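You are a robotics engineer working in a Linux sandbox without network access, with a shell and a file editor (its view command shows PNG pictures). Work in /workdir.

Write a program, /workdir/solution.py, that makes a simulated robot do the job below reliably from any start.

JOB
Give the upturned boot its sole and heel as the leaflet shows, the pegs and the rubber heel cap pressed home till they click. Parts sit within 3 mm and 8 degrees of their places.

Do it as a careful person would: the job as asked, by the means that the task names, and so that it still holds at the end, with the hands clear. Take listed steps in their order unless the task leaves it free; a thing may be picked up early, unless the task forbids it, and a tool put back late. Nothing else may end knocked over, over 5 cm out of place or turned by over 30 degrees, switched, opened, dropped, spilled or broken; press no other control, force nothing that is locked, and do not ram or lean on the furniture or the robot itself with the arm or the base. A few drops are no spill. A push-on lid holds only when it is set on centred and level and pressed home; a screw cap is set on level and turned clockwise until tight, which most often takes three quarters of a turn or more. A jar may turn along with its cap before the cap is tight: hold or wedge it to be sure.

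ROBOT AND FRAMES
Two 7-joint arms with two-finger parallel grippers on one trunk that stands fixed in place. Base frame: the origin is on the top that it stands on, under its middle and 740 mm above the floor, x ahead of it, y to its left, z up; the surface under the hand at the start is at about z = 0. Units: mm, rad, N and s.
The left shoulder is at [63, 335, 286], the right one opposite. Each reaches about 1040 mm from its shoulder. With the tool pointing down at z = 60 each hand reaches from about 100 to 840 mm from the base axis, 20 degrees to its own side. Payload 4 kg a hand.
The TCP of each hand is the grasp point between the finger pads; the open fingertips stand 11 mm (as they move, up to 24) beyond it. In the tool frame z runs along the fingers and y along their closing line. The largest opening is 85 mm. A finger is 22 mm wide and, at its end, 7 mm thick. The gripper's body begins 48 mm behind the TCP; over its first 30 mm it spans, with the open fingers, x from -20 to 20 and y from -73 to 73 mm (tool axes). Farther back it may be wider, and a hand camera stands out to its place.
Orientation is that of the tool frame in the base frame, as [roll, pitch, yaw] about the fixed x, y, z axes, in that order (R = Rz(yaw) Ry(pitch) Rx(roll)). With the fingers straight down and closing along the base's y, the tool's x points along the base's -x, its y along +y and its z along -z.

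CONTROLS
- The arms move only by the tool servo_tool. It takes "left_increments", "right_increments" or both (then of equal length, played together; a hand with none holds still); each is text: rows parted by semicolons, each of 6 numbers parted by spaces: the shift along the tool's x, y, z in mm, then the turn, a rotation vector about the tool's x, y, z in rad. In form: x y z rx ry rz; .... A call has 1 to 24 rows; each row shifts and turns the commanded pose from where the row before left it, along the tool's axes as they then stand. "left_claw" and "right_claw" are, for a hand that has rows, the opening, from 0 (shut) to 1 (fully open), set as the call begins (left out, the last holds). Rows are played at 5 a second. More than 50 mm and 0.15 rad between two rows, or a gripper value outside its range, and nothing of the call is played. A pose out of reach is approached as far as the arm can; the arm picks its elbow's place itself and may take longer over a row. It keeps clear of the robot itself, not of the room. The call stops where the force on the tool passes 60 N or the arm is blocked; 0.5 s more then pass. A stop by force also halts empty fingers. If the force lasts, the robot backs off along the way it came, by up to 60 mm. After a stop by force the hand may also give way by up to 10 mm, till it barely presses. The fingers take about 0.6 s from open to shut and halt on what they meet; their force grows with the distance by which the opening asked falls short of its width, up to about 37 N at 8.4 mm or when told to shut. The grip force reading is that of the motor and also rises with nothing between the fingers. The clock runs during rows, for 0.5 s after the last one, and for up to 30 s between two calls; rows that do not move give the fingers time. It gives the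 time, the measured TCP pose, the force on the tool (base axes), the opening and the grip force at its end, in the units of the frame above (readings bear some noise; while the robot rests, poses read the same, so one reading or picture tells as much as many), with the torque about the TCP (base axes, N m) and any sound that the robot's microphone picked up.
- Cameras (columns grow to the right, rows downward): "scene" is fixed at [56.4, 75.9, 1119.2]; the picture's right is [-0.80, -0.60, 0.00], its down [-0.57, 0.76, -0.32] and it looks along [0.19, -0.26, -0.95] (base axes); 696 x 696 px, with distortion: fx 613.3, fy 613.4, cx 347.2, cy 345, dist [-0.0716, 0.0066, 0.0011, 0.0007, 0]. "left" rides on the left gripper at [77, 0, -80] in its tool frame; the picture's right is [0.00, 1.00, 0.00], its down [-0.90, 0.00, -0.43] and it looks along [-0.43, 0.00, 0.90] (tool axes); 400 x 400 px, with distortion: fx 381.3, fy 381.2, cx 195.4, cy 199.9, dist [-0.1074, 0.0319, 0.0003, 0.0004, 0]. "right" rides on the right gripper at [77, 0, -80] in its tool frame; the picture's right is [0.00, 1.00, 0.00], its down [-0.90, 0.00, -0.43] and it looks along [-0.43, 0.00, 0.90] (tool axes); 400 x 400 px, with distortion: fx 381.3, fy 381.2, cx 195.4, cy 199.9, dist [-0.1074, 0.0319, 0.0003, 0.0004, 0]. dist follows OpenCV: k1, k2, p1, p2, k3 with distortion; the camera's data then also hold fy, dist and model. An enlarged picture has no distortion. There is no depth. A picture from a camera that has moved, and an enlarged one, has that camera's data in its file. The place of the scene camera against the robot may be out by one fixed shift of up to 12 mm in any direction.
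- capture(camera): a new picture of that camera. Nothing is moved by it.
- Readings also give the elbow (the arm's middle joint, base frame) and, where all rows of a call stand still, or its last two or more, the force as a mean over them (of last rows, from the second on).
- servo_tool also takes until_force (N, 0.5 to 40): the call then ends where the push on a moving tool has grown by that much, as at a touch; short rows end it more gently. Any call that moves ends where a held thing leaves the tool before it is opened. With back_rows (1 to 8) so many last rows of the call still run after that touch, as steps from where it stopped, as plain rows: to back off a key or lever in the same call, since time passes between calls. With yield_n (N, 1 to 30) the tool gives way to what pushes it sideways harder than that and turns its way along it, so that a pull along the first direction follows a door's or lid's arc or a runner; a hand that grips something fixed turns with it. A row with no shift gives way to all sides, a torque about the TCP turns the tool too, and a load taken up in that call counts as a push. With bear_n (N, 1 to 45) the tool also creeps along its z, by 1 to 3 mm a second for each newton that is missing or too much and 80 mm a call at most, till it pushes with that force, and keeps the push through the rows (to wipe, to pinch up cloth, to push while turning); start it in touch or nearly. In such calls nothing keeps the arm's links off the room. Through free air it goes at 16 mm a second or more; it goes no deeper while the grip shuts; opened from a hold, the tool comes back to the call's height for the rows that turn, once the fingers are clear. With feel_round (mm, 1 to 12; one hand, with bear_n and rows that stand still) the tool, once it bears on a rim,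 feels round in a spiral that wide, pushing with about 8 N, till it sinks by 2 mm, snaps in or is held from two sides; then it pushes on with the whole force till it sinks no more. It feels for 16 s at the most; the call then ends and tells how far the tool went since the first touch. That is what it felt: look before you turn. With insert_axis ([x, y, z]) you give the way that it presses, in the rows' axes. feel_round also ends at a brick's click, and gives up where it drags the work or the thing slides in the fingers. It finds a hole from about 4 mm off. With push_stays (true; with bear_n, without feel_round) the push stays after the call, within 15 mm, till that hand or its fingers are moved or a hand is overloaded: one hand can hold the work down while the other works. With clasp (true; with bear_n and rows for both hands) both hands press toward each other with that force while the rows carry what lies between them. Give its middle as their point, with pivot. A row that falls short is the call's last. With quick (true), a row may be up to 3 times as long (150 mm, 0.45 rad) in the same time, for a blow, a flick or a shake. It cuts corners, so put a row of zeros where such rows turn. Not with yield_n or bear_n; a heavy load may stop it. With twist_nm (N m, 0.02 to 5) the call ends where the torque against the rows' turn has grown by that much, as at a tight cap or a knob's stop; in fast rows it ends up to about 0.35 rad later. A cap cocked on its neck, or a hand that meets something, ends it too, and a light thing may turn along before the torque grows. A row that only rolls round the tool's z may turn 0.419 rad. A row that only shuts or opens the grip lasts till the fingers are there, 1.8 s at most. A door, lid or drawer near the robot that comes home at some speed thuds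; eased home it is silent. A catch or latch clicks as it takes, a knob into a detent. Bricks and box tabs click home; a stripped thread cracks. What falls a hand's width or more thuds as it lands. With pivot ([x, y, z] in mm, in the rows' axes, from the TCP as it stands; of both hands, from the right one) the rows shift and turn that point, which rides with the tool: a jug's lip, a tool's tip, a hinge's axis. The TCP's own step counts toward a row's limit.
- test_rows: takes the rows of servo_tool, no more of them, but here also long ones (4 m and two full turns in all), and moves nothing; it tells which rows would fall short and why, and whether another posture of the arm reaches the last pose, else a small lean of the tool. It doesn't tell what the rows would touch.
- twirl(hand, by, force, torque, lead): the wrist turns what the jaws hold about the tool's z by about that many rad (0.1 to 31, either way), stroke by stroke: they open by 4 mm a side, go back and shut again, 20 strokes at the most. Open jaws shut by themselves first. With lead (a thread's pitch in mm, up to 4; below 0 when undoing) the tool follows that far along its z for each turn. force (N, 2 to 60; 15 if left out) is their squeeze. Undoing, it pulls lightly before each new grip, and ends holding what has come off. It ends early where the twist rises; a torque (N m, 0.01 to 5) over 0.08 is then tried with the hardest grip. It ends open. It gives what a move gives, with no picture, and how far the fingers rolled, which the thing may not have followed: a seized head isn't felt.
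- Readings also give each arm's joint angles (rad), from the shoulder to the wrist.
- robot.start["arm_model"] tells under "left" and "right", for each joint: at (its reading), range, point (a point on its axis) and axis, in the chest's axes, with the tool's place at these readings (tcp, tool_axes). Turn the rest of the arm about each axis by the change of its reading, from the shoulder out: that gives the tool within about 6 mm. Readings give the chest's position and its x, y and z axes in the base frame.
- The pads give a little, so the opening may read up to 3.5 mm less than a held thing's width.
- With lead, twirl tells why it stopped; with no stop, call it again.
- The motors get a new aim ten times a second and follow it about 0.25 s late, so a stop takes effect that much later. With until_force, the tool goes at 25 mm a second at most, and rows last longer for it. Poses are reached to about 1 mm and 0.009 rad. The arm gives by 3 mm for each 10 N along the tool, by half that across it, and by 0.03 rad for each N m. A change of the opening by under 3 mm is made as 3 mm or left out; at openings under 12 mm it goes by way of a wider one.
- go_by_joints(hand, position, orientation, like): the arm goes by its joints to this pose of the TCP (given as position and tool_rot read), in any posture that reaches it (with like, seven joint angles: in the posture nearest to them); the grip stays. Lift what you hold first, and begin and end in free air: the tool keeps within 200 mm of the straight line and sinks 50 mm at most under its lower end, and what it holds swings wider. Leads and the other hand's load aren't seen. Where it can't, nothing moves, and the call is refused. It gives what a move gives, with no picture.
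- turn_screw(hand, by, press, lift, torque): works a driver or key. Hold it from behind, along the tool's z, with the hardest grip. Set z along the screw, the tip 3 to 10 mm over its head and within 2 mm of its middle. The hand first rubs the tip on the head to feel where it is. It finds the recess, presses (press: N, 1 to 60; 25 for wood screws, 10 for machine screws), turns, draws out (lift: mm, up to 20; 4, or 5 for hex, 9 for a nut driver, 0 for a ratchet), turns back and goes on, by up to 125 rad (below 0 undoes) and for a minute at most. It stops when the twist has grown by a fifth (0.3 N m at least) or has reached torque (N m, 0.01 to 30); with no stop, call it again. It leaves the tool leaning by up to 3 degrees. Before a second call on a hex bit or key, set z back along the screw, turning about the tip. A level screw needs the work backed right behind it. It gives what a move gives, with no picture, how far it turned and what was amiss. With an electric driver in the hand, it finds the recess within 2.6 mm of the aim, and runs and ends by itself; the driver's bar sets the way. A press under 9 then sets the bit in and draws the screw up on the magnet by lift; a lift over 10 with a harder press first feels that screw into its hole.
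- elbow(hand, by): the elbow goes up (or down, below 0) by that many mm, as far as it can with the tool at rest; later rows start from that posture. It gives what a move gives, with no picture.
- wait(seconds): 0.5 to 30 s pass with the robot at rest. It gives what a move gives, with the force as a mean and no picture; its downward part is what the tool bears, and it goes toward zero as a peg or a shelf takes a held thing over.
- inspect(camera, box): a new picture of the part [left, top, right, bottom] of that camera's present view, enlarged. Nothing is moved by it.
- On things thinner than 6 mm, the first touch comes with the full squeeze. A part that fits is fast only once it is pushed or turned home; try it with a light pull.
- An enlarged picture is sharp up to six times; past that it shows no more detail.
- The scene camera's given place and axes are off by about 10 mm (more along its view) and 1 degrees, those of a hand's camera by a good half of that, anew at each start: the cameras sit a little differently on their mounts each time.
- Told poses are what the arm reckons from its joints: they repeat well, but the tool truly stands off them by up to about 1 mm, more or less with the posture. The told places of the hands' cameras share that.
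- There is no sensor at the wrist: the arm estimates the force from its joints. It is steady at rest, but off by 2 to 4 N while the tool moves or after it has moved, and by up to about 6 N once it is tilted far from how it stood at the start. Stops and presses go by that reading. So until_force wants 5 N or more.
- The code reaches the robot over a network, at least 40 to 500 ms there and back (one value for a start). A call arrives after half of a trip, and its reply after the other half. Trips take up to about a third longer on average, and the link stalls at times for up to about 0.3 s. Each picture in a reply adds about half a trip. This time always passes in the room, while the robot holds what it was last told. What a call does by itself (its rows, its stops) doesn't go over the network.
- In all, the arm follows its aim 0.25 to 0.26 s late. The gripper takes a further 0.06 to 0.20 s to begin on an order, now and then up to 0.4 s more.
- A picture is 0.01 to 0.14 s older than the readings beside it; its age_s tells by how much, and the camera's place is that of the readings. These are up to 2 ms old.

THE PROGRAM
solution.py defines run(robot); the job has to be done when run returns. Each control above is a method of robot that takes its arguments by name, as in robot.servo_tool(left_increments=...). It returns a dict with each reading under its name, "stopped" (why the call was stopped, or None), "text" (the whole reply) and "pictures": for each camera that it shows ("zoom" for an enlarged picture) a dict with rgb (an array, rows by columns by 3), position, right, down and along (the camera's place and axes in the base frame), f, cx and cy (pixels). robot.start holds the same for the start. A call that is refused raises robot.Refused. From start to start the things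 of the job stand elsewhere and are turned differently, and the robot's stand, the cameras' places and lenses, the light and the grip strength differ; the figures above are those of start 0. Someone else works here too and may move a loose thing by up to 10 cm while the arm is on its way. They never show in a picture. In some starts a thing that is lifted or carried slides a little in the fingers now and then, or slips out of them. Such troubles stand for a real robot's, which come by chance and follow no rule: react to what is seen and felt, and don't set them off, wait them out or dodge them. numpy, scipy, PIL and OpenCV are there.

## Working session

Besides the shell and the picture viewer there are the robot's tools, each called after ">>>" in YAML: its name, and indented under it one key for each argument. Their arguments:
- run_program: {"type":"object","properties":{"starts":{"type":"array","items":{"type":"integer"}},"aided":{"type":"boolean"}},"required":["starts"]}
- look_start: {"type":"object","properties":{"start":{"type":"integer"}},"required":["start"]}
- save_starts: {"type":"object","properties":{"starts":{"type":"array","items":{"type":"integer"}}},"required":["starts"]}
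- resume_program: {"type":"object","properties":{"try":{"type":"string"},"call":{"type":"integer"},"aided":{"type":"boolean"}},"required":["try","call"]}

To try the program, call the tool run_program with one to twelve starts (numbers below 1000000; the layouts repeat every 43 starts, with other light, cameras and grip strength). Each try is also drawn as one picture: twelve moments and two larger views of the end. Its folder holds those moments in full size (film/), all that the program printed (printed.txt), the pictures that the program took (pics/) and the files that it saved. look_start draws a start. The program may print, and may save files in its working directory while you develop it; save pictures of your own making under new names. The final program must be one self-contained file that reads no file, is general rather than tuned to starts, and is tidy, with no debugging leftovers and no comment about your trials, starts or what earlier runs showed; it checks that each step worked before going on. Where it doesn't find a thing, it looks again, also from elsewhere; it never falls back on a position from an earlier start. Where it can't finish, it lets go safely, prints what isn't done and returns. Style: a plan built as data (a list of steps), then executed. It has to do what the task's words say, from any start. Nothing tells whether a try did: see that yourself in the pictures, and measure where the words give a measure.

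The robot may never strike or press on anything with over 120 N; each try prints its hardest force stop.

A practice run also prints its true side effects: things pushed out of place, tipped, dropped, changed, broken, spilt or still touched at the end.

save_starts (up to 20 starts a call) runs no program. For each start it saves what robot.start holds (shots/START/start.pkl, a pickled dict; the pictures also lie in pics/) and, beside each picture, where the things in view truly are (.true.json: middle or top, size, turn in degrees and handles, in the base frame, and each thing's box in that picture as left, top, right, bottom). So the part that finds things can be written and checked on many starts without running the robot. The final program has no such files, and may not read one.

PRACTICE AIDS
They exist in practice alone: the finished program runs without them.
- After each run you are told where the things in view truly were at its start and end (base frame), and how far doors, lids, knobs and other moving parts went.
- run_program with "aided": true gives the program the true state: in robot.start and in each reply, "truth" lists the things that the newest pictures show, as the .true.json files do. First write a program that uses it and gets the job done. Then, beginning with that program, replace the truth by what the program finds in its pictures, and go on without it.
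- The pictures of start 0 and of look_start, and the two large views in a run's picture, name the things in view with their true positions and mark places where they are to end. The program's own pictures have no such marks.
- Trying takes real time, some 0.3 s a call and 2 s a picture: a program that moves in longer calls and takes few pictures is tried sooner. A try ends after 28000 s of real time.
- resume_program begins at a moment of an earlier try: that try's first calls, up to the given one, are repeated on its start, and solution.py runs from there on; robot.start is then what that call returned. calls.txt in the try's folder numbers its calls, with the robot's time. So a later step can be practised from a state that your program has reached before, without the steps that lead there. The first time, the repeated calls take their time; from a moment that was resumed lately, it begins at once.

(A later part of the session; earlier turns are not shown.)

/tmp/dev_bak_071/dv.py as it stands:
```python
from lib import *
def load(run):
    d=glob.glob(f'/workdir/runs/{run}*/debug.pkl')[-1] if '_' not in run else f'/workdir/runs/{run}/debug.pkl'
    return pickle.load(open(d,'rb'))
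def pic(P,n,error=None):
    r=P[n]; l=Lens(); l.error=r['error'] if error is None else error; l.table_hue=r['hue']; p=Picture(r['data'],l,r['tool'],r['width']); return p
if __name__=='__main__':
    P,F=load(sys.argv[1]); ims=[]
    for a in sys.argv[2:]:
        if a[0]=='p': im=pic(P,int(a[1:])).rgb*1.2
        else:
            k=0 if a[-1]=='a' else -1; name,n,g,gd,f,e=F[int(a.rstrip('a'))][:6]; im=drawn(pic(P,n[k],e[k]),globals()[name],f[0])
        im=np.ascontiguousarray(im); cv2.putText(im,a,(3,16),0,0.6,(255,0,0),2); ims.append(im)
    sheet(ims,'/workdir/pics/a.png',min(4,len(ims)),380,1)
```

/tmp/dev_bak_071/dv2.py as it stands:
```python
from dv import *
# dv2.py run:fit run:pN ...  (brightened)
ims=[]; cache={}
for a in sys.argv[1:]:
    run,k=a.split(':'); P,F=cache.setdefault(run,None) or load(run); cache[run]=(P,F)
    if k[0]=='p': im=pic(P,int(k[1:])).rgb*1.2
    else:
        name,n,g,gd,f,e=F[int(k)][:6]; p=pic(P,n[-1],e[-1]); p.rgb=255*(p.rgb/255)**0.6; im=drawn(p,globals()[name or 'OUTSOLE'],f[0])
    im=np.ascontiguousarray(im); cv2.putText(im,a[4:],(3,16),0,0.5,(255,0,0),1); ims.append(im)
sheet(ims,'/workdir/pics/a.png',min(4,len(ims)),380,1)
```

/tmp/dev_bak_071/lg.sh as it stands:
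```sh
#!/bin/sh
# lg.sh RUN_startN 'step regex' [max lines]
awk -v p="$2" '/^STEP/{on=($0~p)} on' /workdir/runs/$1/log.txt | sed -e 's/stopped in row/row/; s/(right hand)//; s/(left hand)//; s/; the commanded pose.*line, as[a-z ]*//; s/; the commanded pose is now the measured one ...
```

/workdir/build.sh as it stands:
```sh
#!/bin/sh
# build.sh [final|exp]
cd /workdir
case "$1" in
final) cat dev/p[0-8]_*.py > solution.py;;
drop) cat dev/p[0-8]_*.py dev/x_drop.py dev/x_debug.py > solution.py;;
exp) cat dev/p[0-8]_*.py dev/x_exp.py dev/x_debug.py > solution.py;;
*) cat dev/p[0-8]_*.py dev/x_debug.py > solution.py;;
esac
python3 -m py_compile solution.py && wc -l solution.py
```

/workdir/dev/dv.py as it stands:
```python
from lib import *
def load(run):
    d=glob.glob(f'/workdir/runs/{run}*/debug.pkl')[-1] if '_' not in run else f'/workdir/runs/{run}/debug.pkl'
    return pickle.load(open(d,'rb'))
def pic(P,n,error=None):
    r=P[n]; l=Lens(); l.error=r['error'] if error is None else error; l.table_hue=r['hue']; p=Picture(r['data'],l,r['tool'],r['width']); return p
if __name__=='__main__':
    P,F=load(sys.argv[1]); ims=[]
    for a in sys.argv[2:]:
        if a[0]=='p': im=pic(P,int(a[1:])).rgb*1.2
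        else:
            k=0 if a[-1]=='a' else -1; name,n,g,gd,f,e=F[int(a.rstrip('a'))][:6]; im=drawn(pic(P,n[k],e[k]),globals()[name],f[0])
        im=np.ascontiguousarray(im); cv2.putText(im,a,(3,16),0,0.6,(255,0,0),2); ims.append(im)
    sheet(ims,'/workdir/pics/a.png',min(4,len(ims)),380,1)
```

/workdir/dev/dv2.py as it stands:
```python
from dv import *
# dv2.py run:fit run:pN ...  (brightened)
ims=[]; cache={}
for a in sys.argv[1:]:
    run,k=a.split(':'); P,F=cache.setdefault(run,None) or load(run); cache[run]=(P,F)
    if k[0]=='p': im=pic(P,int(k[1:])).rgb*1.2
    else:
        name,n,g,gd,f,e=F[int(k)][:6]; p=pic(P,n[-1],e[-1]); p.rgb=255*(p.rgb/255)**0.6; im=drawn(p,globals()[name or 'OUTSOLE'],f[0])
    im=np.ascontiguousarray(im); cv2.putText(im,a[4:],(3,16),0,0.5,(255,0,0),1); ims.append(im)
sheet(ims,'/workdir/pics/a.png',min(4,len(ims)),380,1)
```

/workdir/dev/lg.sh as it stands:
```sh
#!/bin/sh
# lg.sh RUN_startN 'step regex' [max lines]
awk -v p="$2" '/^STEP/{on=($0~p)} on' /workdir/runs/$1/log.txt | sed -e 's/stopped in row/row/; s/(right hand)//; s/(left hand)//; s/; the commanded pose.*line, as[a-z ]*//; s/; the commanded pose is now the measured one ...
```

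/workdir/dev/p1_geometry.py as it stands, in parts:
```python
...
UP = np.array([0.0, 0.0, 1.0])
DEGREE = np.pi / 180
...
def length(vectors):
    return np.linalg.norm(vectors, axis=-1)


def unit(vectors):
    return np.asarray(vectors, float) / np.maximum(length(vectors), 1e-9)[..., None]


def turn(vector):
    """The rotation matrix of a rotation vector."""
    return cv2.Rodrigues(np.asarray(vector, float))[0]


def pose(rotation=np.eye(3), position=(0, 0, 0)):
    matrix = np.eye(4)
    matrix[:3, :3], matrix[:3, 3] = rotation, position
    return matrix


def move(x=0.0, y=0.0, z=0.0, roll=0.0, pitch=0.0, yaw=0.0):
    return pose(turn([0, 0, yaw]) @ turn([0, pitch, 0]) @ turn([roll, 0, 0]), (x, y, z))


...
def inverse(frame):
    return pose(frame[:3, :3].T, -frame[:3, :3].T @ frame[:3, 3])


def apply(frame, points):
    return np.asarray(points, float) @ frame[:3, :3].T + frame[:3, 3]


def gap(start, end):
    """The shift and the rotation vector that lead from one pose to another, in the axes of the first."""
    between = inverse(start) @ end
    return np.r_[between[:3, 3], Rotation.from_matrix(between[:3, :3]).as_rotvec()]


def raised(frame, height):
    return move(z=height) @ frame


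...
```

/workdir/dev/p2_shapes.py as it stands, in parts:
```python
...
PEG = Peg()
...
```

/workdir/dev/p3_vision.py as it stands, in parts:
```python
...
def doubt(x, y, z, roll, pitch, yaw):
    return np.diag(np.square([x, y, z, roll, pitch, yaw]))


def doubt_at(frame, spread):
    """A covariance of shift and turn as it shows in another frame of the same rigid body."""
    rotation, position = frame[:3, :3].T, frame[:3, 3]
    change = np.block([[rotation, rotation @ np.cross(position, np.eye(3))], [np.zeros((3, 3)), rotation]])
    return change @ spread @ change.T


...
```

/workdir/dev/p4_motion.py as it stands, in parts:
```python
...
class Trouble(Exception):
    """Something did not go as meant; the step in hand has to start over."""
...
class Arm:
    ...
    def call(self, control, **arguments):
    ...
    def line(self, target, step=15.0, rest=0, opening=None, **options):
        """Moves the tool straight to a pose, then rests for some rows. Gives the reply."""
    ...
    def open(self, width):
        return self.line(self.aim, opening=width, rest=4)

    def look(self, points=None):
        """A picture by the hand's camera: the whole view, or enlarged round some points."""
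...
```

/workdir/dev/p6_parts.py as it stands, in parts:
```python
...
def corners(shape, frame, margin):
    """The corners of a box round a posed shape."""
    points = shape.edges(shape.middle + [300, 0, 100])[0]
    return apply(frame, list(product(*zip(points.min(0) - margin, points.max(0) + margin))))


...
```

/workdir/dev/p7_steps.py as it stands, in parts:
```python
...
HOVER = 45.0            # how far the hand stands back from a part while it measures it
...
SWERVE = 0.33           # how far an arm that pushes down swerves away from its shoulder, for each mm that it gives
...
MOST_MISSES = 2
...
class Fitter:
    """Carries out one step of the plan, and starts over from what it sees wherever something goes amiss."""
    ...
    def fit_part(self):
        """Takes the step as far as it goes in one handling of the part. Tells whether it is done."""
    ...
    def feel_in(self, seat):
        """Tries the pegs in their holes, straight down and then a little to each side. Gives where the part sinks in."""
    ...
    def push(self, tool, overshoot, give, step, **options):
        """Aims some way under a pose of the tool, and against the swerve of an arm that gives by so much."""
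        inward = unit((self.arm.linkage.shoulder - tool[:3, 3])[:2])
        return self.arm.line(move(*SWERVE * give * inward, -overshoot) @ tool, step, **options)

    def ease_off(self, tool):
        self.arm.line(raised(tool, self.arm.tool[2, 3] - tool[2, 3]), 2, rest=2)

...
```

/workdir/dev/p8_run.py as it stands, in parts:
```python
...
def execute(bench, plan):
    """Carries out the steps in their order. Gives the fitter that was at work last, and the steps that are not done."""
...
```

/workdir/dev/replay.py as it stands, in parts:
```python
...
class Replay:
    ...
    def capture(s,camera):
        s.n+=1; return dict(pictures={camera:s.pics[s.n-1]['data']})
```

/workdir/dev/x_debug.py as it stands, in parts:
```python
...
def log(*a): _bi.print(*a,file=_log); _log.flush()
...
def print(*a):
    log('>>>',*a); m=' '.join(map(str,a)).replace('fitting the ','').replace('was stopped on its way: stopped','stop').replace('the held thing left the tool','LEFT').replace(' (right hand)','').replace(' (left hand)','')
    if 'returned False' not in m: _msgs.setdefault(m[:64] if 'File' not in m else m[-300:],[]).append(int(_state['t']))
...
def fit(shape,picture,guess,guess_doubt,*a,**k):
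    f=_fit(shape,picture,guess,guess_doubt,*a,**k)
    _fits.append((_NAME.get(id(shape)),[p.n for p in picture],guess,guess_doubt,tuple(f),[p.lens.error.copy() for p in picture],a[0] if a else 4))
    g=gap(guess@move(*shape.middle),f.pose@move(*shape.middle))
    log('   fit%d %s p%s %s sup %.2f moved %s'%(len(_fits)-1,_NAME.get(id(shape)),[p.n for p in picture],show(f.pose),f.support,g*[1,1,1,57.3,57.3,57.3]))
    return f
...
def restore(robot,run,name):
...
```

View /workdir/pics/a.png

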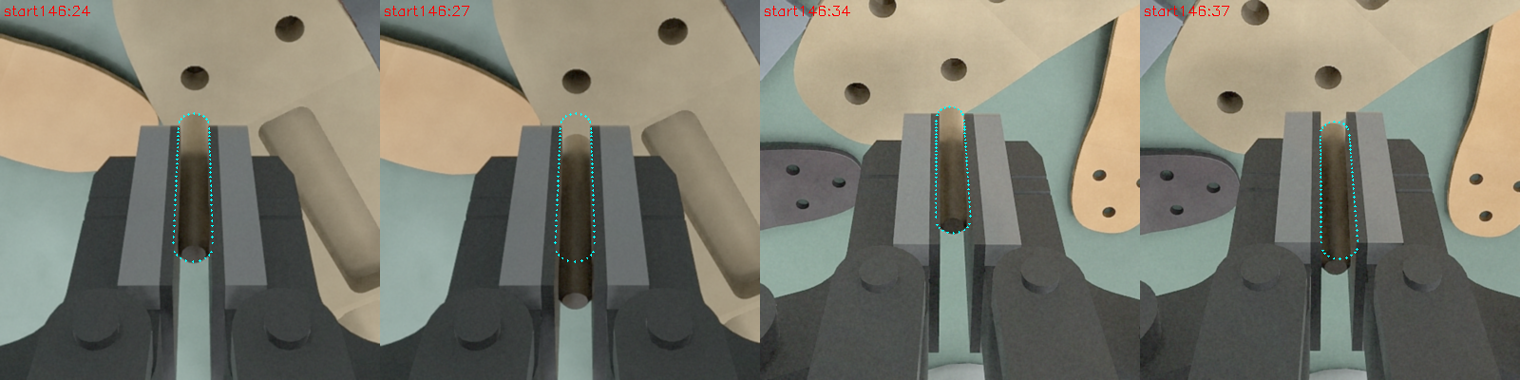

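```bash
cd /workdir; cat dev/x_exp.py; cat > dev/x_exp.py <<'EOF'


def experiment(robot):
    b,plan=restore(robot,'083_start146','peg 1')
    def plant(self, seat):
        arm, tool = self.arm, self.feel_in(seat) @ inverse(self.held)
        for overshoot in (9,):
            if not arm.clicked:
                self.push(tool, overshoot, overshoot, 30, rest=1, quick=True)
        self.ease_off(tool)
        self._seat=seat
    lg=Fitter.let_go
    def let_go(self,retreat):
        lg(self,retreat)
        if self.step.shape is PEG and hasattr(self,'_seat'):
            p=self.arm.look(corners(PEG,self._seat,20))
            fit(PEG,[p],raised(self._seat,4),doubt_at(move(z=-8),doubt(0.3,0.3,2,0.15,0.15,0.01)),8,lambda pts: pts[...,2]>8)
    Fitter.let_go=let_go
    execute(b,[s._replace(lower=plant) for s in plan[:3]])
EOF
./build.sh exp; grep -n "def doubt_at" -A6 dev/p*.py
```

```text
def experiment(robot):
    if robot.start['t']<290:
        b,plan=restore(robot,'075_start136','steel shank')
        for a in b.arms.values(): a.aim=a.tool
        f=Fitter(b,plan[0]); f.arm=b.active=b.left; f.tumbled=True; f.places=[np.array([150,20,10.])]
        persist('shank',plan[0].work,f)
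    else:
        b,plan=restore(robot,'075_start130','rubber outsole')
        execute(b,plan[:1])
2073 solution.py
dev/p3_vision.py:190:def doubt_at(frame, spread):
dev/p3_vision.py-191-    """A covariance of shift and turn as it shows in another frame of the same rigid body."""
dev/p3_vision.py-192-    rotation, position = frame[:3, :3].T, frame[:3, 3]
dev/p3_vision.py-193-    change = np.block([[rotation, rotation @ np.cross(position, np.eye(3))], [np.zeros((3, 3)), rotation]])
dev/p3_vision.py-194-    return change @ spread @ change.T
dev/p3_vision.py-195-
dev/p3_vision.py-196-
```

>>> resume_program:
  try: "083_start146"
  call: 46

```text
start 146: the program ran to its end; ended at 1692 s after 601 calls; force stops 0; side effects: none; picture: runs/084_start146/film.png
truly, at the start (base frame, mm): leather midsole middle [174.0, 90.0, 5.0], turned -56.0 degrees; rubber outsole middle [292.0, 308.0, 12.0], turned 52.0 degrees; brown heel lift middle [465.0, -338.0, 19.0], turned -93.0 degrees; cream heel lift middle [473.0, -169.0, 19.0], turned -93.0 degrees; red heel lift middle [469.0, -254.0, 19.0], turned -93.0 degrees; steel shank middle [373.0, -165.0, 19.0], turned -93.0 degrees; cork filler middle [369.0, -250.0, 19.0], turned -93.0 degrees; rubber heel cap middle [365.0, -335.0, 21.0], turned -93.0 degrees; leaflet middle [641.0, 67.0, 133.0], turned -90.0 degrees; heel board middle [414.0, -252.0, 9.0], turned -93.0 degrees; peg block middle [242.0, -157.0, 8.0], turned -87.0 degrees
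truly, at the end (base frame, mm): leather midsole middle [174.0, 90.0, 5.0], turned -56.0 degrees; rubber outsole middle [292.0, 308.0, 12.0], turned 52.0 degrees; brown heel lift middle [465.0, -338.0, 19.0], turned -93.0 degrees; cream heel lift middle [473.0, -169.0, 19.0], turned -93.0 degrees; red heel lift middle [469.0, -254.0, 19.0], turned -93.0 degrees; steel shank middle [373.0, -165.0, 19.0], turned -93.0 degrees; cork filler middle [369.0, -250.0, 19.0], turned -93.0 degrees; beech peg middle [305.0, 104.0, 152.0], turned -19.0 degrees; beech peg middle [304.0, 97.0, 146.0], turned -71.0 degrees; beech peg middle [365.0, 245.0, 11.0], turned -80.0 degrees; rubber heel cap middle [365.0, -335.0, 21.0], turned -93.0 degrees; leaflet middle [641.0, 67.0, 133.0], turned -90.0 degrees; heel board middle [414.0, -252.0, 9.0], turned -93.0 degrees; peg block middle [241.0, -157.0, 8.0], turned -87.0 degrees
peg 2: press @201x2 | peg 2: the left arm stop: LEFT; the commanded pose is now the me @246 | refused @306x7 | peg 2: the fingers met something on their way down @410x3 | peg 2: it was not found @755 | peg 2: the right arm took another posture than was planned @1215 | peg 2: the left hand did not get where it was sent @1448x2
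```

```bash
cd /workdir; dev/lg.sh 084_start146 'peg [12]' 70 190 | grep -vE "reach|grip" | sed -n 8,62p
```

```text
 r line t147 #14 [ 239.2 -116.9 42.2] err [-0.05 0.23 -0.31 0.03 0.34 0.12] w6.0/21 F[-1. 1. 0.] {'opening': 0.0} 
 r line t149 #15 [ 239.2 -116.9 87.2] err [ 0.39 -0.65 -0.1 0.03 0.34 0.12] w6.0/22 F[ 0. 1. -1.] 
 fit3 PEG p[8] (238.56 -115.89 48.88 | 0.74 -0.41 92.83) sup 1.00 moved [-0.06 0.48 0.55 0.38 0.04 0.01]
 fit4 PEG p[9] (303.73 104.87 162.65 | -0.17 -0.20 149.88) sup 1.00 moved [-0.02 0.08 0.09 0.07 0.01 0. ]
 r line t156 #20 [304.8 104.6 183.9] err [ 0.03 -0.44 -0.14 0.2 0.17 0.11] w6.0/21 F[-1. 1. 0.] u10 
 r line t158 #21 [304.8 104.6 173.9] err [ 0.08 0.36 -4.24 0.09 0.28 0.22] w6.0/21 F[-1. -3. 8.] u8 
 depth 2.8
 r line t159 #22 [303.3 102. 163.9] err [ 3.43 0.34 -6.3 -0.04 0.8 0.22] w6.0/21 F[ 3. 0. 10.] {'quick': 1.0} heard: snap
 r line t160 #23 [304.8 104.6 170.2] err [ 0.67 0.46 -0.09 0.09 0.17 0.11] w6.0/21 F[2. 0. 2.] 
 r line t162 #24 [304.8 104.6 170.2] err [ 0.17 0.18 -0.9 0.09 0.17 0.11] w14.8/0 F[ 1. -0. 1.] {'opening': 15.0} 
 r line t163 #25 [304.8 104.6 215.2] err [ 0.15 -0.05 -0.7 0.09 0.28 0.11] w14.8/0 F[-1. 0. -1.] 
 fit5 PEG p[10] (308.31 95.31 139.57 | 12.26 16.72 152.83) sup 0.16 moved [-2.81 2.04 -0.34 11.74 16.97 1.14]
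STEP peg 2 call 26
 r line t171 #28 [ 221.4 -157.5 191.5] err [ 0.57 -0.36 -0.07 -0.07 -0.12 -0.07] w84.8/0 F[-0. -0. -3.] {'opening': 85.0} 
 fit6 PEG_BLOCK p[11] (240.73 -156.41 -0.28 | -0.01 -0.00 93.12) sup 0.98 moved [ 0.18 -0.76 -0.28 -0.01 -0. -2.88]
 fit7 PEG_BLOCK p[12] (240.76 -156.51 -0.56 | 0.32 -0.74 93.02) sup 0.97 moved [-0.31 -0.11 -0.28 0.33 -0.74 -0.1 ]
 r line t180 #32 [ 247.8 -153.4 87.9] err [-0.08 0.08 -0.09 -0.11 0.11 -0.13] w15.1/0 F[-0. 0. -0.] {'opening': 15.0} 
 fit8 PEG p[13] (240.62 -156.72 3.47 | 0.08 -0.14 93.02) sup 0.98 moved [ 0.03 0.25 0.04 -0.25 0.6 -0. ]
 r line t182 #34 [ 244.2 -154.6 67.3] err [-0.37 0.22 -0.19 -0.15 -0.15 -0.07] w15.1/0 F[ 0. -0. 0.] u15 
 r line t184 #35 [ 240.6 -156.8 43.6] err [-0.24 0.36 0.16 -0.15 -0.15 -0.07] w15.1/0 F[-0. -0. 0.] u8 
 r line t186 #36 [ 240.6 -156.8 43.6] err [-0.32 0.31 0.17 -0.15 -0.15 -0.07] w6.0/21 F[-0. -0. 0.] {'opening': 0.0} 
 r line t187 #37 [ 240.6 -156.8 88.6] err [ 0.09 -0.09 -0.31 -0.15 -0.15 -0.07] w6.0/21 F[ 1. 0. -1.] 
 fit9 PEG p[14] (240.57 -156.22 49.02 | 0.23 -0.21 93.11) sup 1.00 moved [ 0.04 0.19 0.11 0.15 -0.07 0.04]
 fit10 PEG p[15] (328.03 104.11 162.94 | 0.08 0.07 89.99) sup 1.00 moved [-0.13 0.15 0.21 0.11 0.09 -0. ]
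 r line t194 #42 [328.3 103.5 185.2] err [ 0.33 -0.15 0.52 -0.04 -0.1 -0.12] w6.0/21 F[ 0. -1. 0.] u10 
 r line t196 #43 [328.3 103.5 175.2] err [-0.49 -0.27 -3.91 -0.04 0.01 -0.12] w6.0/21 F[-1. -2. 7.] u8 
 depth 3.1
 r line t197 #44 [326.7 100.9 165.2] err [ 0.29 -1.49 -5.98 0.34 0.41 -0.28] w6.0/21 F[0. 2. 9.] {'quick': 1.0} 
 r line t199 #45 [328.3 103.5 171. ] err [-0.92 -0.35 0.06 0. -0.28 -0.17] w6.0/22 F[-1. -2. 2.] 
 r line t200 #46 [328.3 103.5 171. ] err [ 0.27 0.26 -0.45 0. -0.28 -0.17] w14.8/0 F[ 0. -0. 0.] {'opening': 15.0} 
 r line t202 #47 [328.3 103.5 216. ] err [ 0.11 0.38 -0.32 0. -0.28 -0.17] w14.8/0 F[ 0. 0. -1.] 
 fit11 PEG p[16] (330.88 105.32 145.19 | -4.33 -6.39 90.13) sup 0.96 moved [-0.5 -1.32 6.22 -4.31 -6.4 0.01]
>>> peg 2: press
 r line t205 #50 [328.3 103.9 207.7] err [ 0.04 -0.2 0.11 0.09 0.17 -0.06] w0.0/18 F[-1. 2. 0.] {'opening': 0.0} 
 r line t208 #51 [328.3 103.9 192.7] err [-0.38 -0.67 -3.19 0.09 0.17 -0.06] w0.0/18 F[-1. 0. 8.] u20 
 r line t209 #52 [327.3 102.3 190.3] err [-0.05 0.71 1.21 -0.02 0.11 -0.06] w0.0/18 F[-0. 1. 0.] u20 
 r line t211 #53 [328.1 103.6 187.9] err [ 0.58 0.08 0.51 0.09 0.17 -0.06] w0.0/19 F[-0. -0. 2.] u20 
 r line t212 #54 [327.9 103.4 185.5] err [ 0.18 0.42 0.71 0.09 0.17 -0.06] w0.0/19 F[0. 1. 1.] u20 
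 r line t213 #55 [328. 103.4 183.1] err [ 0.07 0.54 0.51 0.09 0.17 -0.06] w0.0/18 F[ 0. -1. 0.] u20 
 r line t214 #56 [327.9 103.4 180.7] err [-0.39 -0.59 0.71 0.09 0.17 -0.06] w0.0/19 F[ 0. -2. -0.] u20 
 r line t215 #57 [328. 103.4 178.3] err [-0.16 -0.05 0.51 0.09 0.17 -0.06] w0.0/19 F[-1. -1. 0.] u20 
 r line t217 #58 [328.3 103.9 238.7] err [-0.21 0.24 1.61 0.09 0.17 -0.06] w0.0/18 F[-1. 0. -1.] 
>>> peg 2: attempt returned False
 fit12 PEG_BLOCK p[19] (240.79 -157.01 -0.30 | -0.01 0.08 93.01) sup 0.99 moved [ 0.4 -0.27 -0.3 -0.01 0.08 -2.99]
 fit13 PEG_BLOCK p[20] (240.80 -157.11 -0.59 | -0.01 0.43 93.02) sup 0.98 moved [-0. -0. -0.29 0. 0.35 0.01]
 l line t237 #69 [ 242.9 -196.4 87.3] err [-0.51 -0. -0.19 0.13 0.1 -0.07] w15.1/0 F[-1. 0. -1.] {'opening': 15.0} 
 fit14 PEG p[21] (243.24 -197.36 3.60 | -0.11 0.36 93.02) sup 1.00 moved [-0.38 -0.28 -0.12 -0.1 -0.07 -0. ]
```

```bash
cd /workdir/dev; python3 dv2.py 084_start146:5 084_start146:11 084_start146:p16 084_start146:p17
```

```text
(no output)
```

View /workdir/pics/a.png

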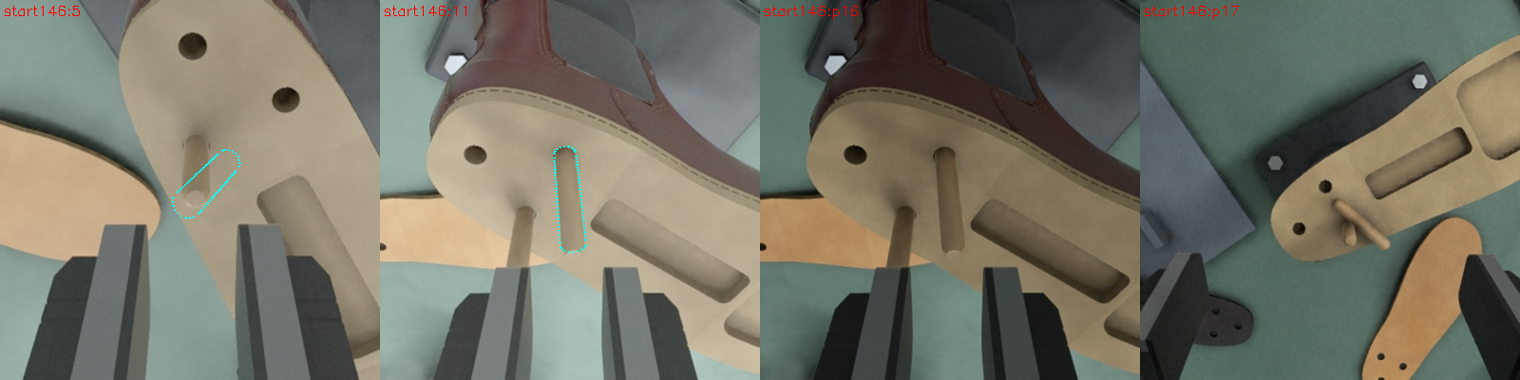

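```bash
cd /workdir; cat > dev/x_exp.py <<'EOF'


def experiment(robot):
    b,plan=restore(robot,'083_start146','peg 1')
    V=[(8,9,0),(12,9,0),(8,14,0),(8,22,6),(5.2,9,0),(5.2,22,6)]
    n=[0]
    def plant(self, seat):
        arm, tool = self.arm, self.feel_in(seat) @ inverse(self.held)
        up,over,back=V[n[0]%len(V)]; n[0]+=1
        if up>6: arm.line(raised(tool,up),2,rest=2)
        if back:
            inward = unit((self.arm.linkage.shoulder - tool[:3, 3])[:2])
            ps=[arm.aim,move(*SWERVE*9*inward,-over)@tool,move(*SWERVE*back*inward,-back)@tool]; ps.append(ps[-1])
            r=arm.call('servo_tool',quick=True,**{arm.name+'_increments':';'.join(' '.join('%.5f'%v for v in gap(*p)) for p in zip(ps,ps[1:]))})
            arm.aim=arm.tool if r['stopped'] else ps[-1]
        else:
            r=self.push(tool, over, 9, 40, rest=1, quick=True)
        _bi.print((up,over,back),arm.name[0],'CLICK' if arm.clicked else '-----','z %.1f F%.0f'%(arm.tool[2,3]-tool[2,3],r[arm.name+'_ft_force'][2]),r['stopped'] or '')
        self.ease_off(tool)
        self.misses = MOST_MISSES
        arm.line(raised(tool, 25), 2)
        arm.clicked=False
        raise Trouble("test")
    f=Fitter(b,plan[0]._replace(lower=plant))
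    for k in range(36):
        f.used.clear(); f.tried=[]
        if f.held is None: f.arm=None; f.places=[]
        try: f.fit_part()
        except Trouble as t: log('>>>',t)
EOF
./build.sh exp
```

```text
2083 solution.py
```

>>> resume_program:
  try: "083_start146"
  call: 46

```text
start 146: the program ran to its end; ended at 1039 s after 497 calls; force stops 1, the hardest at 70 N; side effects: none; picture: runs/085_start146/film.png
truly, at the start (base frame, mm): leather midsole middle [174.0, 90.0, 5.0], turned -56.0 degrees; rubber outsole middle [292.0, 308.0, 12.0], turned 52.0 degrees; brown heel lift middle [465.0, -338.0, 19.0], turned -93.0 degrees; cream heel lift middle [473.0, -169.0, 19.0], turned -93.0 degrees; red heel lift middle [469.0, -254.0, 19.0], turned -93.0 degrees; steel shank middle [373.0, -165.0, 19.0], turned -93.0 degrees; cork filler middle [369.0, -250.0, 19.0], turned -93.0 degrees; rubber heel cap middle [365.0, -335.0, 21.0], turned -93.0 degrees; leaflet middle [641.0, 67.0, 133.0], turned -90.0 degrees; heel board middle [414.0, -252.0, 9.0], turned -93.0 degrees; peg block middle [242.0, -157.0, 8.0], turned -87.0 degrees
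truly, at the end (base frame, mm): leather midsole middle [174.0, 90.0, 5.0], turned -56.0 degrees; rubber outsole middle [292.0, 308.0, 12.0], turned 52.0 degrees; cream heel lift middle [473.0, -169.0, 19.0], turned -93.0 degrees; steel shank middle [373.0, -165.0, 19.0], turned -93.0 degrees; cork filler middle [369.0, -250.0, 19.0], turned -93.0 degrees; beech peg middle [435.0, 87.0, 3.0], turned -122.0 degrees; beech peg middle [231.0, -147.0, 19.0], turned 17.0 degrees; beech peg middle [235.0, -183.0, 19.0], turned 14.0 degrees; rubber heel cap middle [365.0, -335.0, 21.0], turned -93.0 degrees; peg block middle [230.0, -158.0, 8.0], turned -73.0 degrees; heel board middle [414.0, -252.0, 9.0], turned -93.0 degrees
(8, 9, 0) r ----- z -3.1 F10 
(12, 9, 0) r ----- z -3.1 F10 
(8, 14, 0) r CLICK z -7.9 F8 
(8, 22, 6) r ----- z -4.9 F-0 
(5.2, 9, 0) r ----- z -3.1 F9 
(5.2, 22, 6) l ----- z -8.8 F-6 
(8, 9, 0) l ----- z -4.1 F12 
(12, 9, 0) l ----- z -3.7 F11 
(8, 14, 0) l ----- z -4.4 F24 
(8, 22, 6) l ----- z -5.1 F5 
(5.2, 9, 0) r ----- z -4.5 F13 
peg 1: set_down @167x13 | peg 1: probe [1.4 0. ] @451 | peg 1: probe [ 0.7 -1.2] @977
```

```bash
cd /workdir/runs; for d in 0[4-8]*_start*; do if grep -q "quick" $d/log.txt 2>/dev/null; then echo $d n$(grep -c quick $d/log.txt) snap$(grep quick $d/log.txt | grep -c snap) fail$(grep -c "did not click" $d/log.txt) g$(grep quick $d/log.txt | head -1 | sed -E 's/.*w[0-9.]+\/([0-9]+).*/\1/'); fi; done | awk '{printf "%s | ", $0; if(NR%3==0)print ""}'; echo; grep -nE "60 N|force on the tool passed|passed" 085_start146/log.txt | head -5 | cut -c1-250
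```

```text
064_start31 n2 snap2 fail0 g20 | 065_start17 n3 snap3 fail0 g42 | 065_start28 n4 snap3 fail0 g21 | 
065_start31 n9 snap3 fail3 g20 | 065_start34 n3 snap3 fail0 g23 | 066_start21 n2 snap2 fail0 g26 | 
066_start38 n4 snap2 fail1 g7 | 066_start39 n2 snap2 fail0 g42 | 066_start40 n4 snap2 fail1 g37 | 
066_start42 n1 snap1 fail0 g41 | 067_start21 n5 snap3 fail1 g7 | 067_start33 n1 snap1 fail0 g41 | 
067_start38 n5 snap3 fail1 g41 | 067_start39 n3 snap3 fail0 g32 | 067_start40 n3 snap3 fail0 g37 | 
067_start42 n3 snap3 fail0 g42 | 070_start33 n2 snap2 fail0 g42 | 070_start38 n3 snap3 fail0 g41 | 
070_start39 n3 snap3 fail0 g42 | 070_start40 n3 snap3 fail0 g37 | 070_start42 n3 snap3 fail0 g41 | 
070_start7 n3 snap3 fail0 g29 | 071_start119 n3 snap3 fail0 g42 | 071_start126 n3 snap3 fail0 g28 | 
071_start128 n3 snap3 fail0 g34 | 071_start93 n3 snap3 fail0 g34 | 075_start129 n3 snap3 fail0 g27 | 
075_start130 n3 snap3 fail0 g42 | 075_start131 n3 snap3 fail0 g20 | 075_start132 n3 snap3 fail0 g40 | 
075_start133 n5 snap3 fail0 g18 | 075_start134 n3 snap3 fail0 g41 | 075_start135 n3 snap3 fail0 g36 | 
075_start136 n3 snap3 fail0 g40 | 075_start137 n3 snap3 fail0 g34 | 075_start138 n3 snap3 fail0 g34 | 
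075_start139 n3 snap3 fail0 g22 | 075_start140 n3 snap3 fail0 g27 | 083_start141 n3 snap3 fail0 g24 | 
083_start142 n3 snap3 fail0 g39 | 083_start143 n3 snap3 fail0 g28 | 083_start144 n3 snap3 fail0 g27 | 
083_start145 n3 snap3 fail0 g43 | 083_start146 n10 snap0 fail5 g22 | 083_start147 n3 snap3 fail0 g40 | 
083_start148 n3 snap3 fail0 g26 | 083_start149 n4 snap3 fail0 g23 | 083_start150 n3 snap3 fail0 g24 | 
083_start151 n3 snap3 fail0 g38 | 083_start152 n4 snap3 fail0 g22 | 084_start146 n3 snap1 fail0 g21 | 
085_start146 n8 snap1 fail0 g21 | 
73:  r line t244 #70 [ 240.4 -119.6   42.5] err [ 0.7  -0.08 -0.41  0.08 -0.08  0.08] w6.0/0 F[-1. -0. -0.] {'opening': 0.0} stopped in row 1 (right hand): the force on the tool passed its limit at 70 N (the readings are from after the stop); the com
```

```bash
cd /workdir; cat > dev/x_exp.py <<'EOF'


def experiment(robot):
    b,plan=restore(robot,'083_start146','peg 1')
    def truth(arm,seat,tag):
        r=robot.capture(camera=arm.name)
        for t in r.get('truth',[]):
            if 'peg' in t['name'] and 'block' not in t['name'] and length(np.array(t.get('middle',t.get('top')))[:2]-seat[:2,3])<30:
                _bi.print('   ',tag,{k:v for k,v in t.items() if k not in('name','box')}, 'rel',(np.array(t['middle'])-seat[:3,3]).round(1))
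    n=[0]
    def trial(self, seat, lean):
        arm, tool = self.arm, self.feel_in(seat) @ inverse(self.held)
        self.push(tool, 9, 9, 30, rest=1, quick=True)
        self.ease_off(tool)
        way=unit(tool[:3,0]*[1,1,0])
        if arm.clicked: _bi.print('stroke clicked')
        else:
            mouth=move(*seat[:3,3]+7*UP)
            arm.line(mouth@pose(turn(lean*DEGREE*np.cross(UP,way)))@inverse(mouth)@raised(arm.aim,0.8),2,rest=1)
        self.let_go(raised(arm.aim,HOVER))
        _bi.print('lean',lean,'way',way.round(2)); truth(arm,seat,'released')
        self.places=[apply(seat,PEG.middle)]
        raise Trouble('test')
    L=[0,6,-6,10,-10,0,6,-6]
    def plant(self,seat):
        n[0]+=1; trial(self,seat,L[(n[0]-1)%len(L)])
    for k in range(3):
        f=Fitter(b,plan[k]._replace(lower=plant))
        try: f.fit_part()
        except Trouble as t: log('>>>',t)
        b.room.pegs.append(plan[k].seat[:2,3])
EOF
./build.sh exp
```

```text
2085 solution.py
```

>>> resume_program:
  try: "083_start146"
  call: 46
  aided: true

```text
start 146: the program ran to its end; ended at 164 s after 24 calls; force stops 0; side effects: none; picture: runs/086_start146/film.png
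truly, at the start (base frame, mm): leather midsole middle [174.0, 90.0, 5.0], turned -56.0 degrees; rubber outsole middle [292.0, 308.0, 12.0], turned 52.0 degrees; brown heel lift middle [465.0, -338.0, 19.0], turned -93.0 degrees; cream heel lift middle [473.0, -169.0, 19.0], turned -93.0 degrees; red heel lift middle [469.0, -254.0, 19.0], turned -93.0 degrees; steel shank middle [373.0, -165.0, 19.0], turned -93.0 degrees; cork filler middle [369.0, -250.0, 19.0], turned -93.0 degrees; rubber heel cap middle [365.0, -335.0, 21.0], turned -93.0 degrees; leaflet middle [641.0, 67.0, 133.0], turned -90.0 degrees; heel board middle [414.0, -252.0, 9.0], turned -93.0 degrees; peg block middle [242.0, -157.0, 8.0], turned -87.0 degrees
truly, at the end (base frame, mm): leather midsole middle [174.0, 90.0, 5.0], turned -56.0 degrees; rubber outsole middle [292.0, 308.0, 12.0], turned 52.0 degrees; cream heel lift middle [473.0, -169.0, 19.0], turned -93.0 degrees; steel shank middle [373.0, -165.0, 19.0], turned -93.0 degrees; cork filler middle [369.0, -250.0, 19.0], turned -93.0 degrees; beech peg middle [305.0, 104.0, 157.0], turned -27.0 degrees; sole board middle [411.0, 305.0, 14.0], turned -85.0 degrees; peg block middle [242.0, -157.0, 8.0], turned -87.0 degrees; leaflet middle [641.0, 67.0, 133.0], turned -90.0 degrees; heel board middle [414.0, -252.0, 9.0], turned -93.0 degrees
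lean 0 way [0.5  0.87 0.  ]
['name'] and 'block' not in t['name'] and length(np.array(t.get('middle',t.get('top')))[:2]-seat[:2,3])<30:
                                                                  ~~~~~~~~~~~~~~~~~~~~~~~~~~~~~~~~~~~~~~^^^^
IndexError: too many indices for array: array is 0-dimensional, but 1 were indexed
 @164
```

```bash
cd /workdir; python3 - <<'EOF'
import json,glob
f=sorted(glob.glob('shots/14/pics/*.true.json'))
for g in f:
    d=json.load(open(g))
    for t in (d if isinstance(d,list) else d.get('things',d)):
        if 'peg' in str(t)[:40]: print(t); 
    break
EOF
cat dev/x_drop.py | head -40
```

```text
{'name': 'beech peg', 'centre': [205.0, -214.0, 21.0], 'size': [6.0, 6.0, 34.0], 'yaw': -105.0, 'tilt': 0, 'foot_top_z': [4.0, 39.0]}
{'name': 'beech peg', 'centre': [194.0, -253.0, 21.0], 'size': [6.0, 6.0, 34.0], 'yaw': -105.0, 'tilt': 0, 'foot_top_z': [4.0, 39.0]}
{'name': 'beech peg', 'centre': [184.0, -291.0, 21.0], 'size': [6.0, 6.0, 34.0], 'yaw': -105.0, 'tilt': 0, 'foot_top_z': [4.0, 39.0]}


# ---- forced drops (practice only)
_DROP=dict(p=0.5,names='shank|cork|sole|lift|cap',flip='',only='')
_truth={}
class _Spy:
    def __init__(s,r): s._r=r
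    def __getattr__(s,k):
        v=getattr(s._r,k)
        if k not in ('capture','inspect'): return v
        def f(**a):
            r=v(**a); t=r.get('truth')
            if t is not None:
                _truth['now']=t['things'] if isinstance(t,dict) and 'things' in t else t
                for th in _truth['now']:
                    if 'centre' in th and th['name']!='beech peg' and th['centre'][1]>-600:
                        old=_truth.setdefault('was',{}).get(th['name']); new=np.array(th['centre']); _truth['was'][th['name']]=new
                        if old is not None and length(old-new)>1.9 and th['name']!=_truth.get('step'): print('MOVED',th['name'],(new-old).round())
            return r
        return f
def _true(step):
    key='peg' if step.shape is PEG else step.name
    try: return ' '.join('%s y%d t%d'%(t['centre'],t['yaw'],t['tilt']) for t in _truth.get('now',[]) if key in t['name'] and 'block' not in t['name'])
    except Exception as e: return str(_truth.get('now'))[:200]
_bring=Fitter.bring
def _br(self):
    arm=self.arm; rng=_truth['rng']
    if not hasattr(self,'_dropped'):
        self._dropped=True
        if rng.random()<_DROP['p'] and __import__('re').search(_DROP['names'],self.step.name):
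            def travel(target):
                del arm.travel
                route=arm.route(target)
                if route is None: return arm.travel(target)
                stops=[arm.angles]+[s.angles for s in route]; u=rng.uniform(0.1,0.85)*len(route); k=int(u)
                for s in route[:k]: arm.travel(s.tool)
                tool=arm.linkage.forward(stops[k]+(u-k)*(stops[k+1]-stops[k]))[0]
                t2=raised(tool,15)@move(0,0,0,*rng.normal(0,0.25,2))
                arm.travel(t2 if arm.posture(t2,8) is not None and arm.route(t2) else tool)
                arm.open(max(arm.width,self.grip.width)+14); arm.open(max(self.grip.width-self.grip.squeeze,0))
```

```bash
cd /workdir; cat > dev/x_exp.py <<'EOF'


def experiment(robot):
    b,plan=restore(robot,'083_start146','peg 1')
    def truth(arm,seat):
        r=robot.capture(camera=arm.name); t=r.get('truth'); t=t['things'] if isinstance(t,dict) else t
        return ' '.join('%s t%s'%((np.array(x['centre'])-seat[:3,3]).round(1),x['tilt']) for x in t if x['name']=='beech peg' and length(np.array(x['centre'])[:2]-seat[:2,3])<25)
    n=[0]
    def trial(self, seat, lean):
        arm, tool = self.arm, self.feel_in(seat) @ inverse(self.held)
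        self.push(tool, 9, 9, 30, rest=1, quick=True)
        self.ease_off(tool)
        way=unit(tool[:3,0]*[1,1,0])
        c=arm.clicked
        if not c and lean:
            mouth=move(*seat[:3,3]+7*UP)
            arm.line(mouth@pose(turn(lean*DEGREE*np.cross(UP,way)))@inverse(mouth)@raised(arm.aim,0.8),2,rest=1)
        self.let_go(raised(arm.aim,HOVER))
        _bi.print(arm.name[0],'CLICK' if c else '','lean',lean,'way',way[:2].round(1),truth(arm,seat))
        self.places=[apply(seat,PEG.middle)]
        raise Trouble('test')
    L=[0,0,0,7,-7,0,0,7,-7,12,-12,0]
    def plant(self,seat):
        n[0]+=1; trial(self,seat,L[(n[0]-1)%len(L)])
    f=Fitter(b,plan[0]._replace(lower=plant))
    for k in range(12):
        f.used.clear(); f.tried=[]
        if f.held is None: f.arm=None
        try: f.fit_part()
        except Trouble as t: log('>>>',t)
EOF
./build.sh exp
```

```text
2084 solution.py
```

>>> resume_program:
  try: "083_start146"
  call: 46
  aided: true

```text
start 146: the program ran to its end; ended at 723 s after 309 calls; force stops 0; side effects: none; picture: runs/087_start146/film.png
truly, at the start (base frame, mm): leather midsole middle [174.0, 90.0, 5.0], turned -56.0 degrees; rubber outsole middle [292.0, 308.0, 12.0], turned 52.0 degrees; brown heel lift middle [465.0, -338.0, 19.0], turned -93.0 degrees; cream heel lift middle [473.0, -169.0, 19.0], turned -93.0 degrees; red heel lift middle [469.0, -254.0, 19.0], turned -93.0 degrees; steel shank middle [373.0, -165.0, 19.0], turned -93.0 degrees; cork filler middle [369.0, -250.0, 19.0], turned -93.0 degrees; rubber heel cap middle [365.0, -335.0, 21.0], turned -93.0 degrees; leaflet middle [641.0, 67.0, 133.0], turned -90.0 degrees; heel board middle [414.0, -252.0,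 9.0], turned -93.0 degrees; peg block middle [242.0, -157.0, 8.0], turned -87.0 degrees
truly, at the end (base frame, mm): leather midsole middle [173.0, 91.0, 5.0], turned -55.0 degrees; rubber outsole middle [292.0, 308.0, 12.0], turned 52.0 degrees; cream heel lift middle [473.0, -169.0, 19.0], turned -93.0 degrees; red heel lift middle [469.0, -254.0, 19.0], turned -93.0 degrees; steel shank middle [373.0, -165.0, 19.0], turned -93.0 degrees; cork filler middle [369.0, -250.0, 19.0], turned -93.0 degrees; beech peg middle [303.0, 102.0, 152.0], turned -158.0 degrees; beech peg middle [110.0, 66.0, 3.0], turned 98.0 degrees; beech peg middle [300.0, 111.0, 146.0], turned -108.0 degrees; sole board middle [411.0, 305.0, 14.0], turned -85.0 degrees; leaflet middle [641.0, 67.0, 133.0], turned -90.0 degrees; peg block middle [241.0, -157.0, 8.0], turned -87.0 degrees; heel board middle [414.0, -252.0, 9.0], turned -93.0 degrees
r  lean 0 way [0.5 0.9] [-2.3 -4.  21.2] t17
l  lean 0 way [ 0.7 -0.7] [-2.4  2.3 21.2] t14
l  lean 0 way [ 0.7 -0.7] [-2.4  3.3 21.2] t16
l CLICK lean -7 way [-0.9 -0.4] [  0.6   1.3 -17.3] t174
l  lean 0 way [-1.  0.] [ -1.4   2.3 -17.3] t171
r  lean 7 way [-1.   0.2] [-1.3 -2.  17.2] t170 [-4.3  7.  11.2] t90
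peg 1: probe [-0.7  1.2] @241 | peg 1: set_down @358x2 | peg 1: press @460 | refused @697
```

```bash
cd /workdir; grep -nE "heard|quick|depth|>>>|grip |u8|'until_force': 8" runs/087_start146/log.txt | sed -n 14,75p | sed -E 's/ +/ /g' | cut -c1-170
```

```text
59: grip left (0.00 -0.00 38.60 | -180.00 0.00 -165.00) pitch 0 cost 0.0 side 1 cpu 0.9
64: l line t219 #60 [ 242.8 -197.1 42.3] err [-0.17 -0.07 -0.02 -0.01 0.04 -0.18] w15.1/0 F[-2. 2. 1.] {'until_force': 8.0} 
71: l line t228 #67 [305.5 105. 194.1] err [-0.01 0.06 -0.02 -0.2 -0.1 -0.12] w5.6/22 F[-2. -3. -2.] {'until_force': 10.0} heard: thud
72: l line t230 #68 [305.5 105. 184.1] err [ 0.15 0.27 -6.72 -0.2 0.02 -0.12] w5.6/22 F[-0. -2. 2.] {'until_force': 8.0} stopped in row 6 (left hand): the force on the to
74: l line t233 #70 [306.9 105. 184.1] err [ 0.85 0.41 -6.12 -0.25 -0.1 -0.12] w6.0/21 F[-0. -1. 3.] {'until_force': 8.0} stopped in row 7 (left hand): the force on the t
76: l line t236 #72 [304.1 105. 184.1] err [ 0.36 -0.09 -6.02 -0.2 0.02 -0.12] w5.6/22 F[-1. -0. 1.] {'until_force': 8.0} stopped in row 7 (left hand): the force on the t
78: l line t238 #74 [306.2 103.8 184.1] err [ 0.42 0.11 -5.62 -0.2 0.13 -0.06] w5.6/21 F[-2. -0. 4.] {'until_force': 8.0} stopped in row 7 (left hand): the force on the t
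80: l line t241 #76 [304.8 106.2 184.1] err [ 1. 0.4 -5.12 -0.14 -0.1 -0.12] w5.6/22 F[-1. 1. 2.] {'until_force': 8.0} stopped in row 7 (left hand): the force on the tool
81: depth 1.9
82:>>> peg 1: probe [-0.7 1.2]
83: l line t242 #77 [302.7 108.2 174.1] err [ 0.22 0.89 -4.11 -0.25 0.13 -0.12] w5.6/21 F[-3. -1. 11.] {'quick': 1.0} 
87:>>> test
96: grip left (-20.10 -0.00 5.25 | -0.00 90.00 0.00) pitch 0 cost 0.0 side 1 cpu 0.8
101: l line t267 #94 [190.5 -97.6 24.7] err [ 0.18 0.09 -0.21 -0.09 -0.25 -0. ] w14.8/0 F[-2. 1. 0.] {'until_force': 8.0} 
109:>>> the left hand was stopped on its way: stopped in row 4 (left hand): the force on the tool changed by as much as was asked; the commanded pose now lies on the row'
113: l line t294 #107 [306.4 124.8 175.2] err [-0.32 0.25 -0.01 0.28 -0.18 0.07] w5.6/21 F[ 2. -0. 1.] {'until_force': 10.0} heard: thud
114: l line t296 #108 [306.4 124.8 165.2] err [ 4.18 1.03 0.39 -0.18 0.32 -0.17] w5.6/22 F[2. 1. 3.] {'until_force': 8.0} stopped in row 7 (left hand): the force on the t
115: depth 2.7
116: l line t297 #109 [304.1 126.7 155.2] err [ 2.67 -0.76 1.07 0.05 0.5 0.27] w5.6/22 F[ 6. -1. 9.] {'quick': 1.0} heard: snap
120:>>> test
130: grip right (-22.38 0.00 29.40 | 180.00 -70.00 -0.00) pitch -20 cost 0.0 side 1 cpu 2.2
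137: r line t352 #132 [110.1 203.4 26.9] err [-0.17 -0.02 -0.05 0.04 -0.17 -0.14] w14.8/0 F[ 1. 1. -0.] {'until_force': 8.0} 
143:>>> peg 1: set_down
152: grip right (-22.38 0.00 29.40 | 180.00 -70.00 -0.00) pitch -20 cost 0.0 side 1 cpu 1.9
157: r line t389 #152 [130.7 210.5 26.9] err [-0.53 0.19 0.36 -0.32 0.02 -0.15] w14.8/0 F[0. 0. 0.] {'until_force': 8.0} 
161:>>> peg 1: set_down
170: grip right (-22.38 0.00 29.40 | 180.00 -70.00 -0.00) pitch -20 cost 0.0 side 1 cpu 1.7
175: r line t424 #170 [129.6 210.2 26.9] err [-0.01 0.23 0.37 0.09 0.24 0.01] w15.1/0 F[ 1. -0. 1.] {'until_force': 8.0} 
184: r line t446 #179 [327.4 98. 163.7] err [-2.08 0.21 0.44 -0.16 -0.16 0.19] w0.0/14 F[ 2. -0. 3.] {'until_force': 8.0} 
185:>>> it was not seen in the hand
189:>>> peg 1: press
213: grip left (-22.38 -0.00 5.10 | 0.00 70.00 0.00) pitch -20 cost 0.0 side 1 cpu 0.6
218: l line t531 #220 [228. 4.6 22.9] err [-0.59 -0.08 -8.32 0.02 0.14 -0.03] w14.8/0 F[-3. -1. 1.] {'until_force': 8.0} stopped in row 12 (left hand): the force on the t
219:>>> the fingers met something on their way down
243: grip left (-22.38 -0.00 5.10 | 0.00 70.00 0.00) pitch -20 cost 0.0 side 1 cpu 0.6
248: l line t568 #233 [228.1 4.4 22.8] err [-0.34 -0.38 -8.3 0.04 -0.13 -0.17] w15.1/0 F[-3. -0. 3.] {'until_force': 8.0} stopped in row 12 (left hand): the force on the 
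253:>>> the fingers did not close on it
260: grip left (-22.38 -0.00 5.10 | 0.00 70.00 0.00) pitch -20 cost 0.0 side 1 cpu 0.6
265: l line t610 #250 [232.1 0.3 22.8] err [-0.32 0.15 -3.97 0.17 -0.31 0.21] w14.8/0 F[-4. -1. 0.] {'until_force': 8.0} stopped in row 14 (left hand): the force on the t
275: l line t632 #259 [328.2 103.9 167.2] err [ 0.73 -0.11 -0.5 -0.16 0.33 0.07] w6.0/10 F[-2. -3. 4.] {'until_force': 8.0} 
276: depth 6.0
277: l line t632 #260 [325.9 105.8 157.2] err [ 3.75 -1.13 -2.42 0.08 0.33 0.09] w6.0/10 F[ 4. -6. 10.] {'quick': 1.0} 
279: l line t636 #262 [328.2 103.9 161.6] err [ 0.15 0.09 -0.18 -0.11 0.21 0.03] w14.8/0 F[ 1. -3. 0.] {'opening': 15.0} heard: thud
281:>>> test
293: grip right (-22.38 0.00 29.40 | 180.00 -70.00 -0.00) pitch -20 cost 0.0 side 1 cpu 1.0
299: r line t691 #284 [104.8 98.4 22.9] err [-0.78 -0.35 -3.65 0.18 0.1 -0.06] w14.8/0 F[1. 1. 1.] {'until_force': 8.0} stopped in row 14 (right hand): the force on the t
306:>>> refused
313: r line t716 #300 [331.4 97.4 166.7] err [ 1.23 -0. 0. -0.31 0.23 -0.25] w6.0/22 F[2. 3. 4.] {'until_force': 8.0} 
314: depth 5.7
315: r line t717 #301 [329.8 94.9 156.7] err [ 3.99 1.85 -3.21 -0.31 0.29 -0.25] w6.0/22 F[ 4. 4. 12.] {'quick': 1.0} 
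320:>>> test
```

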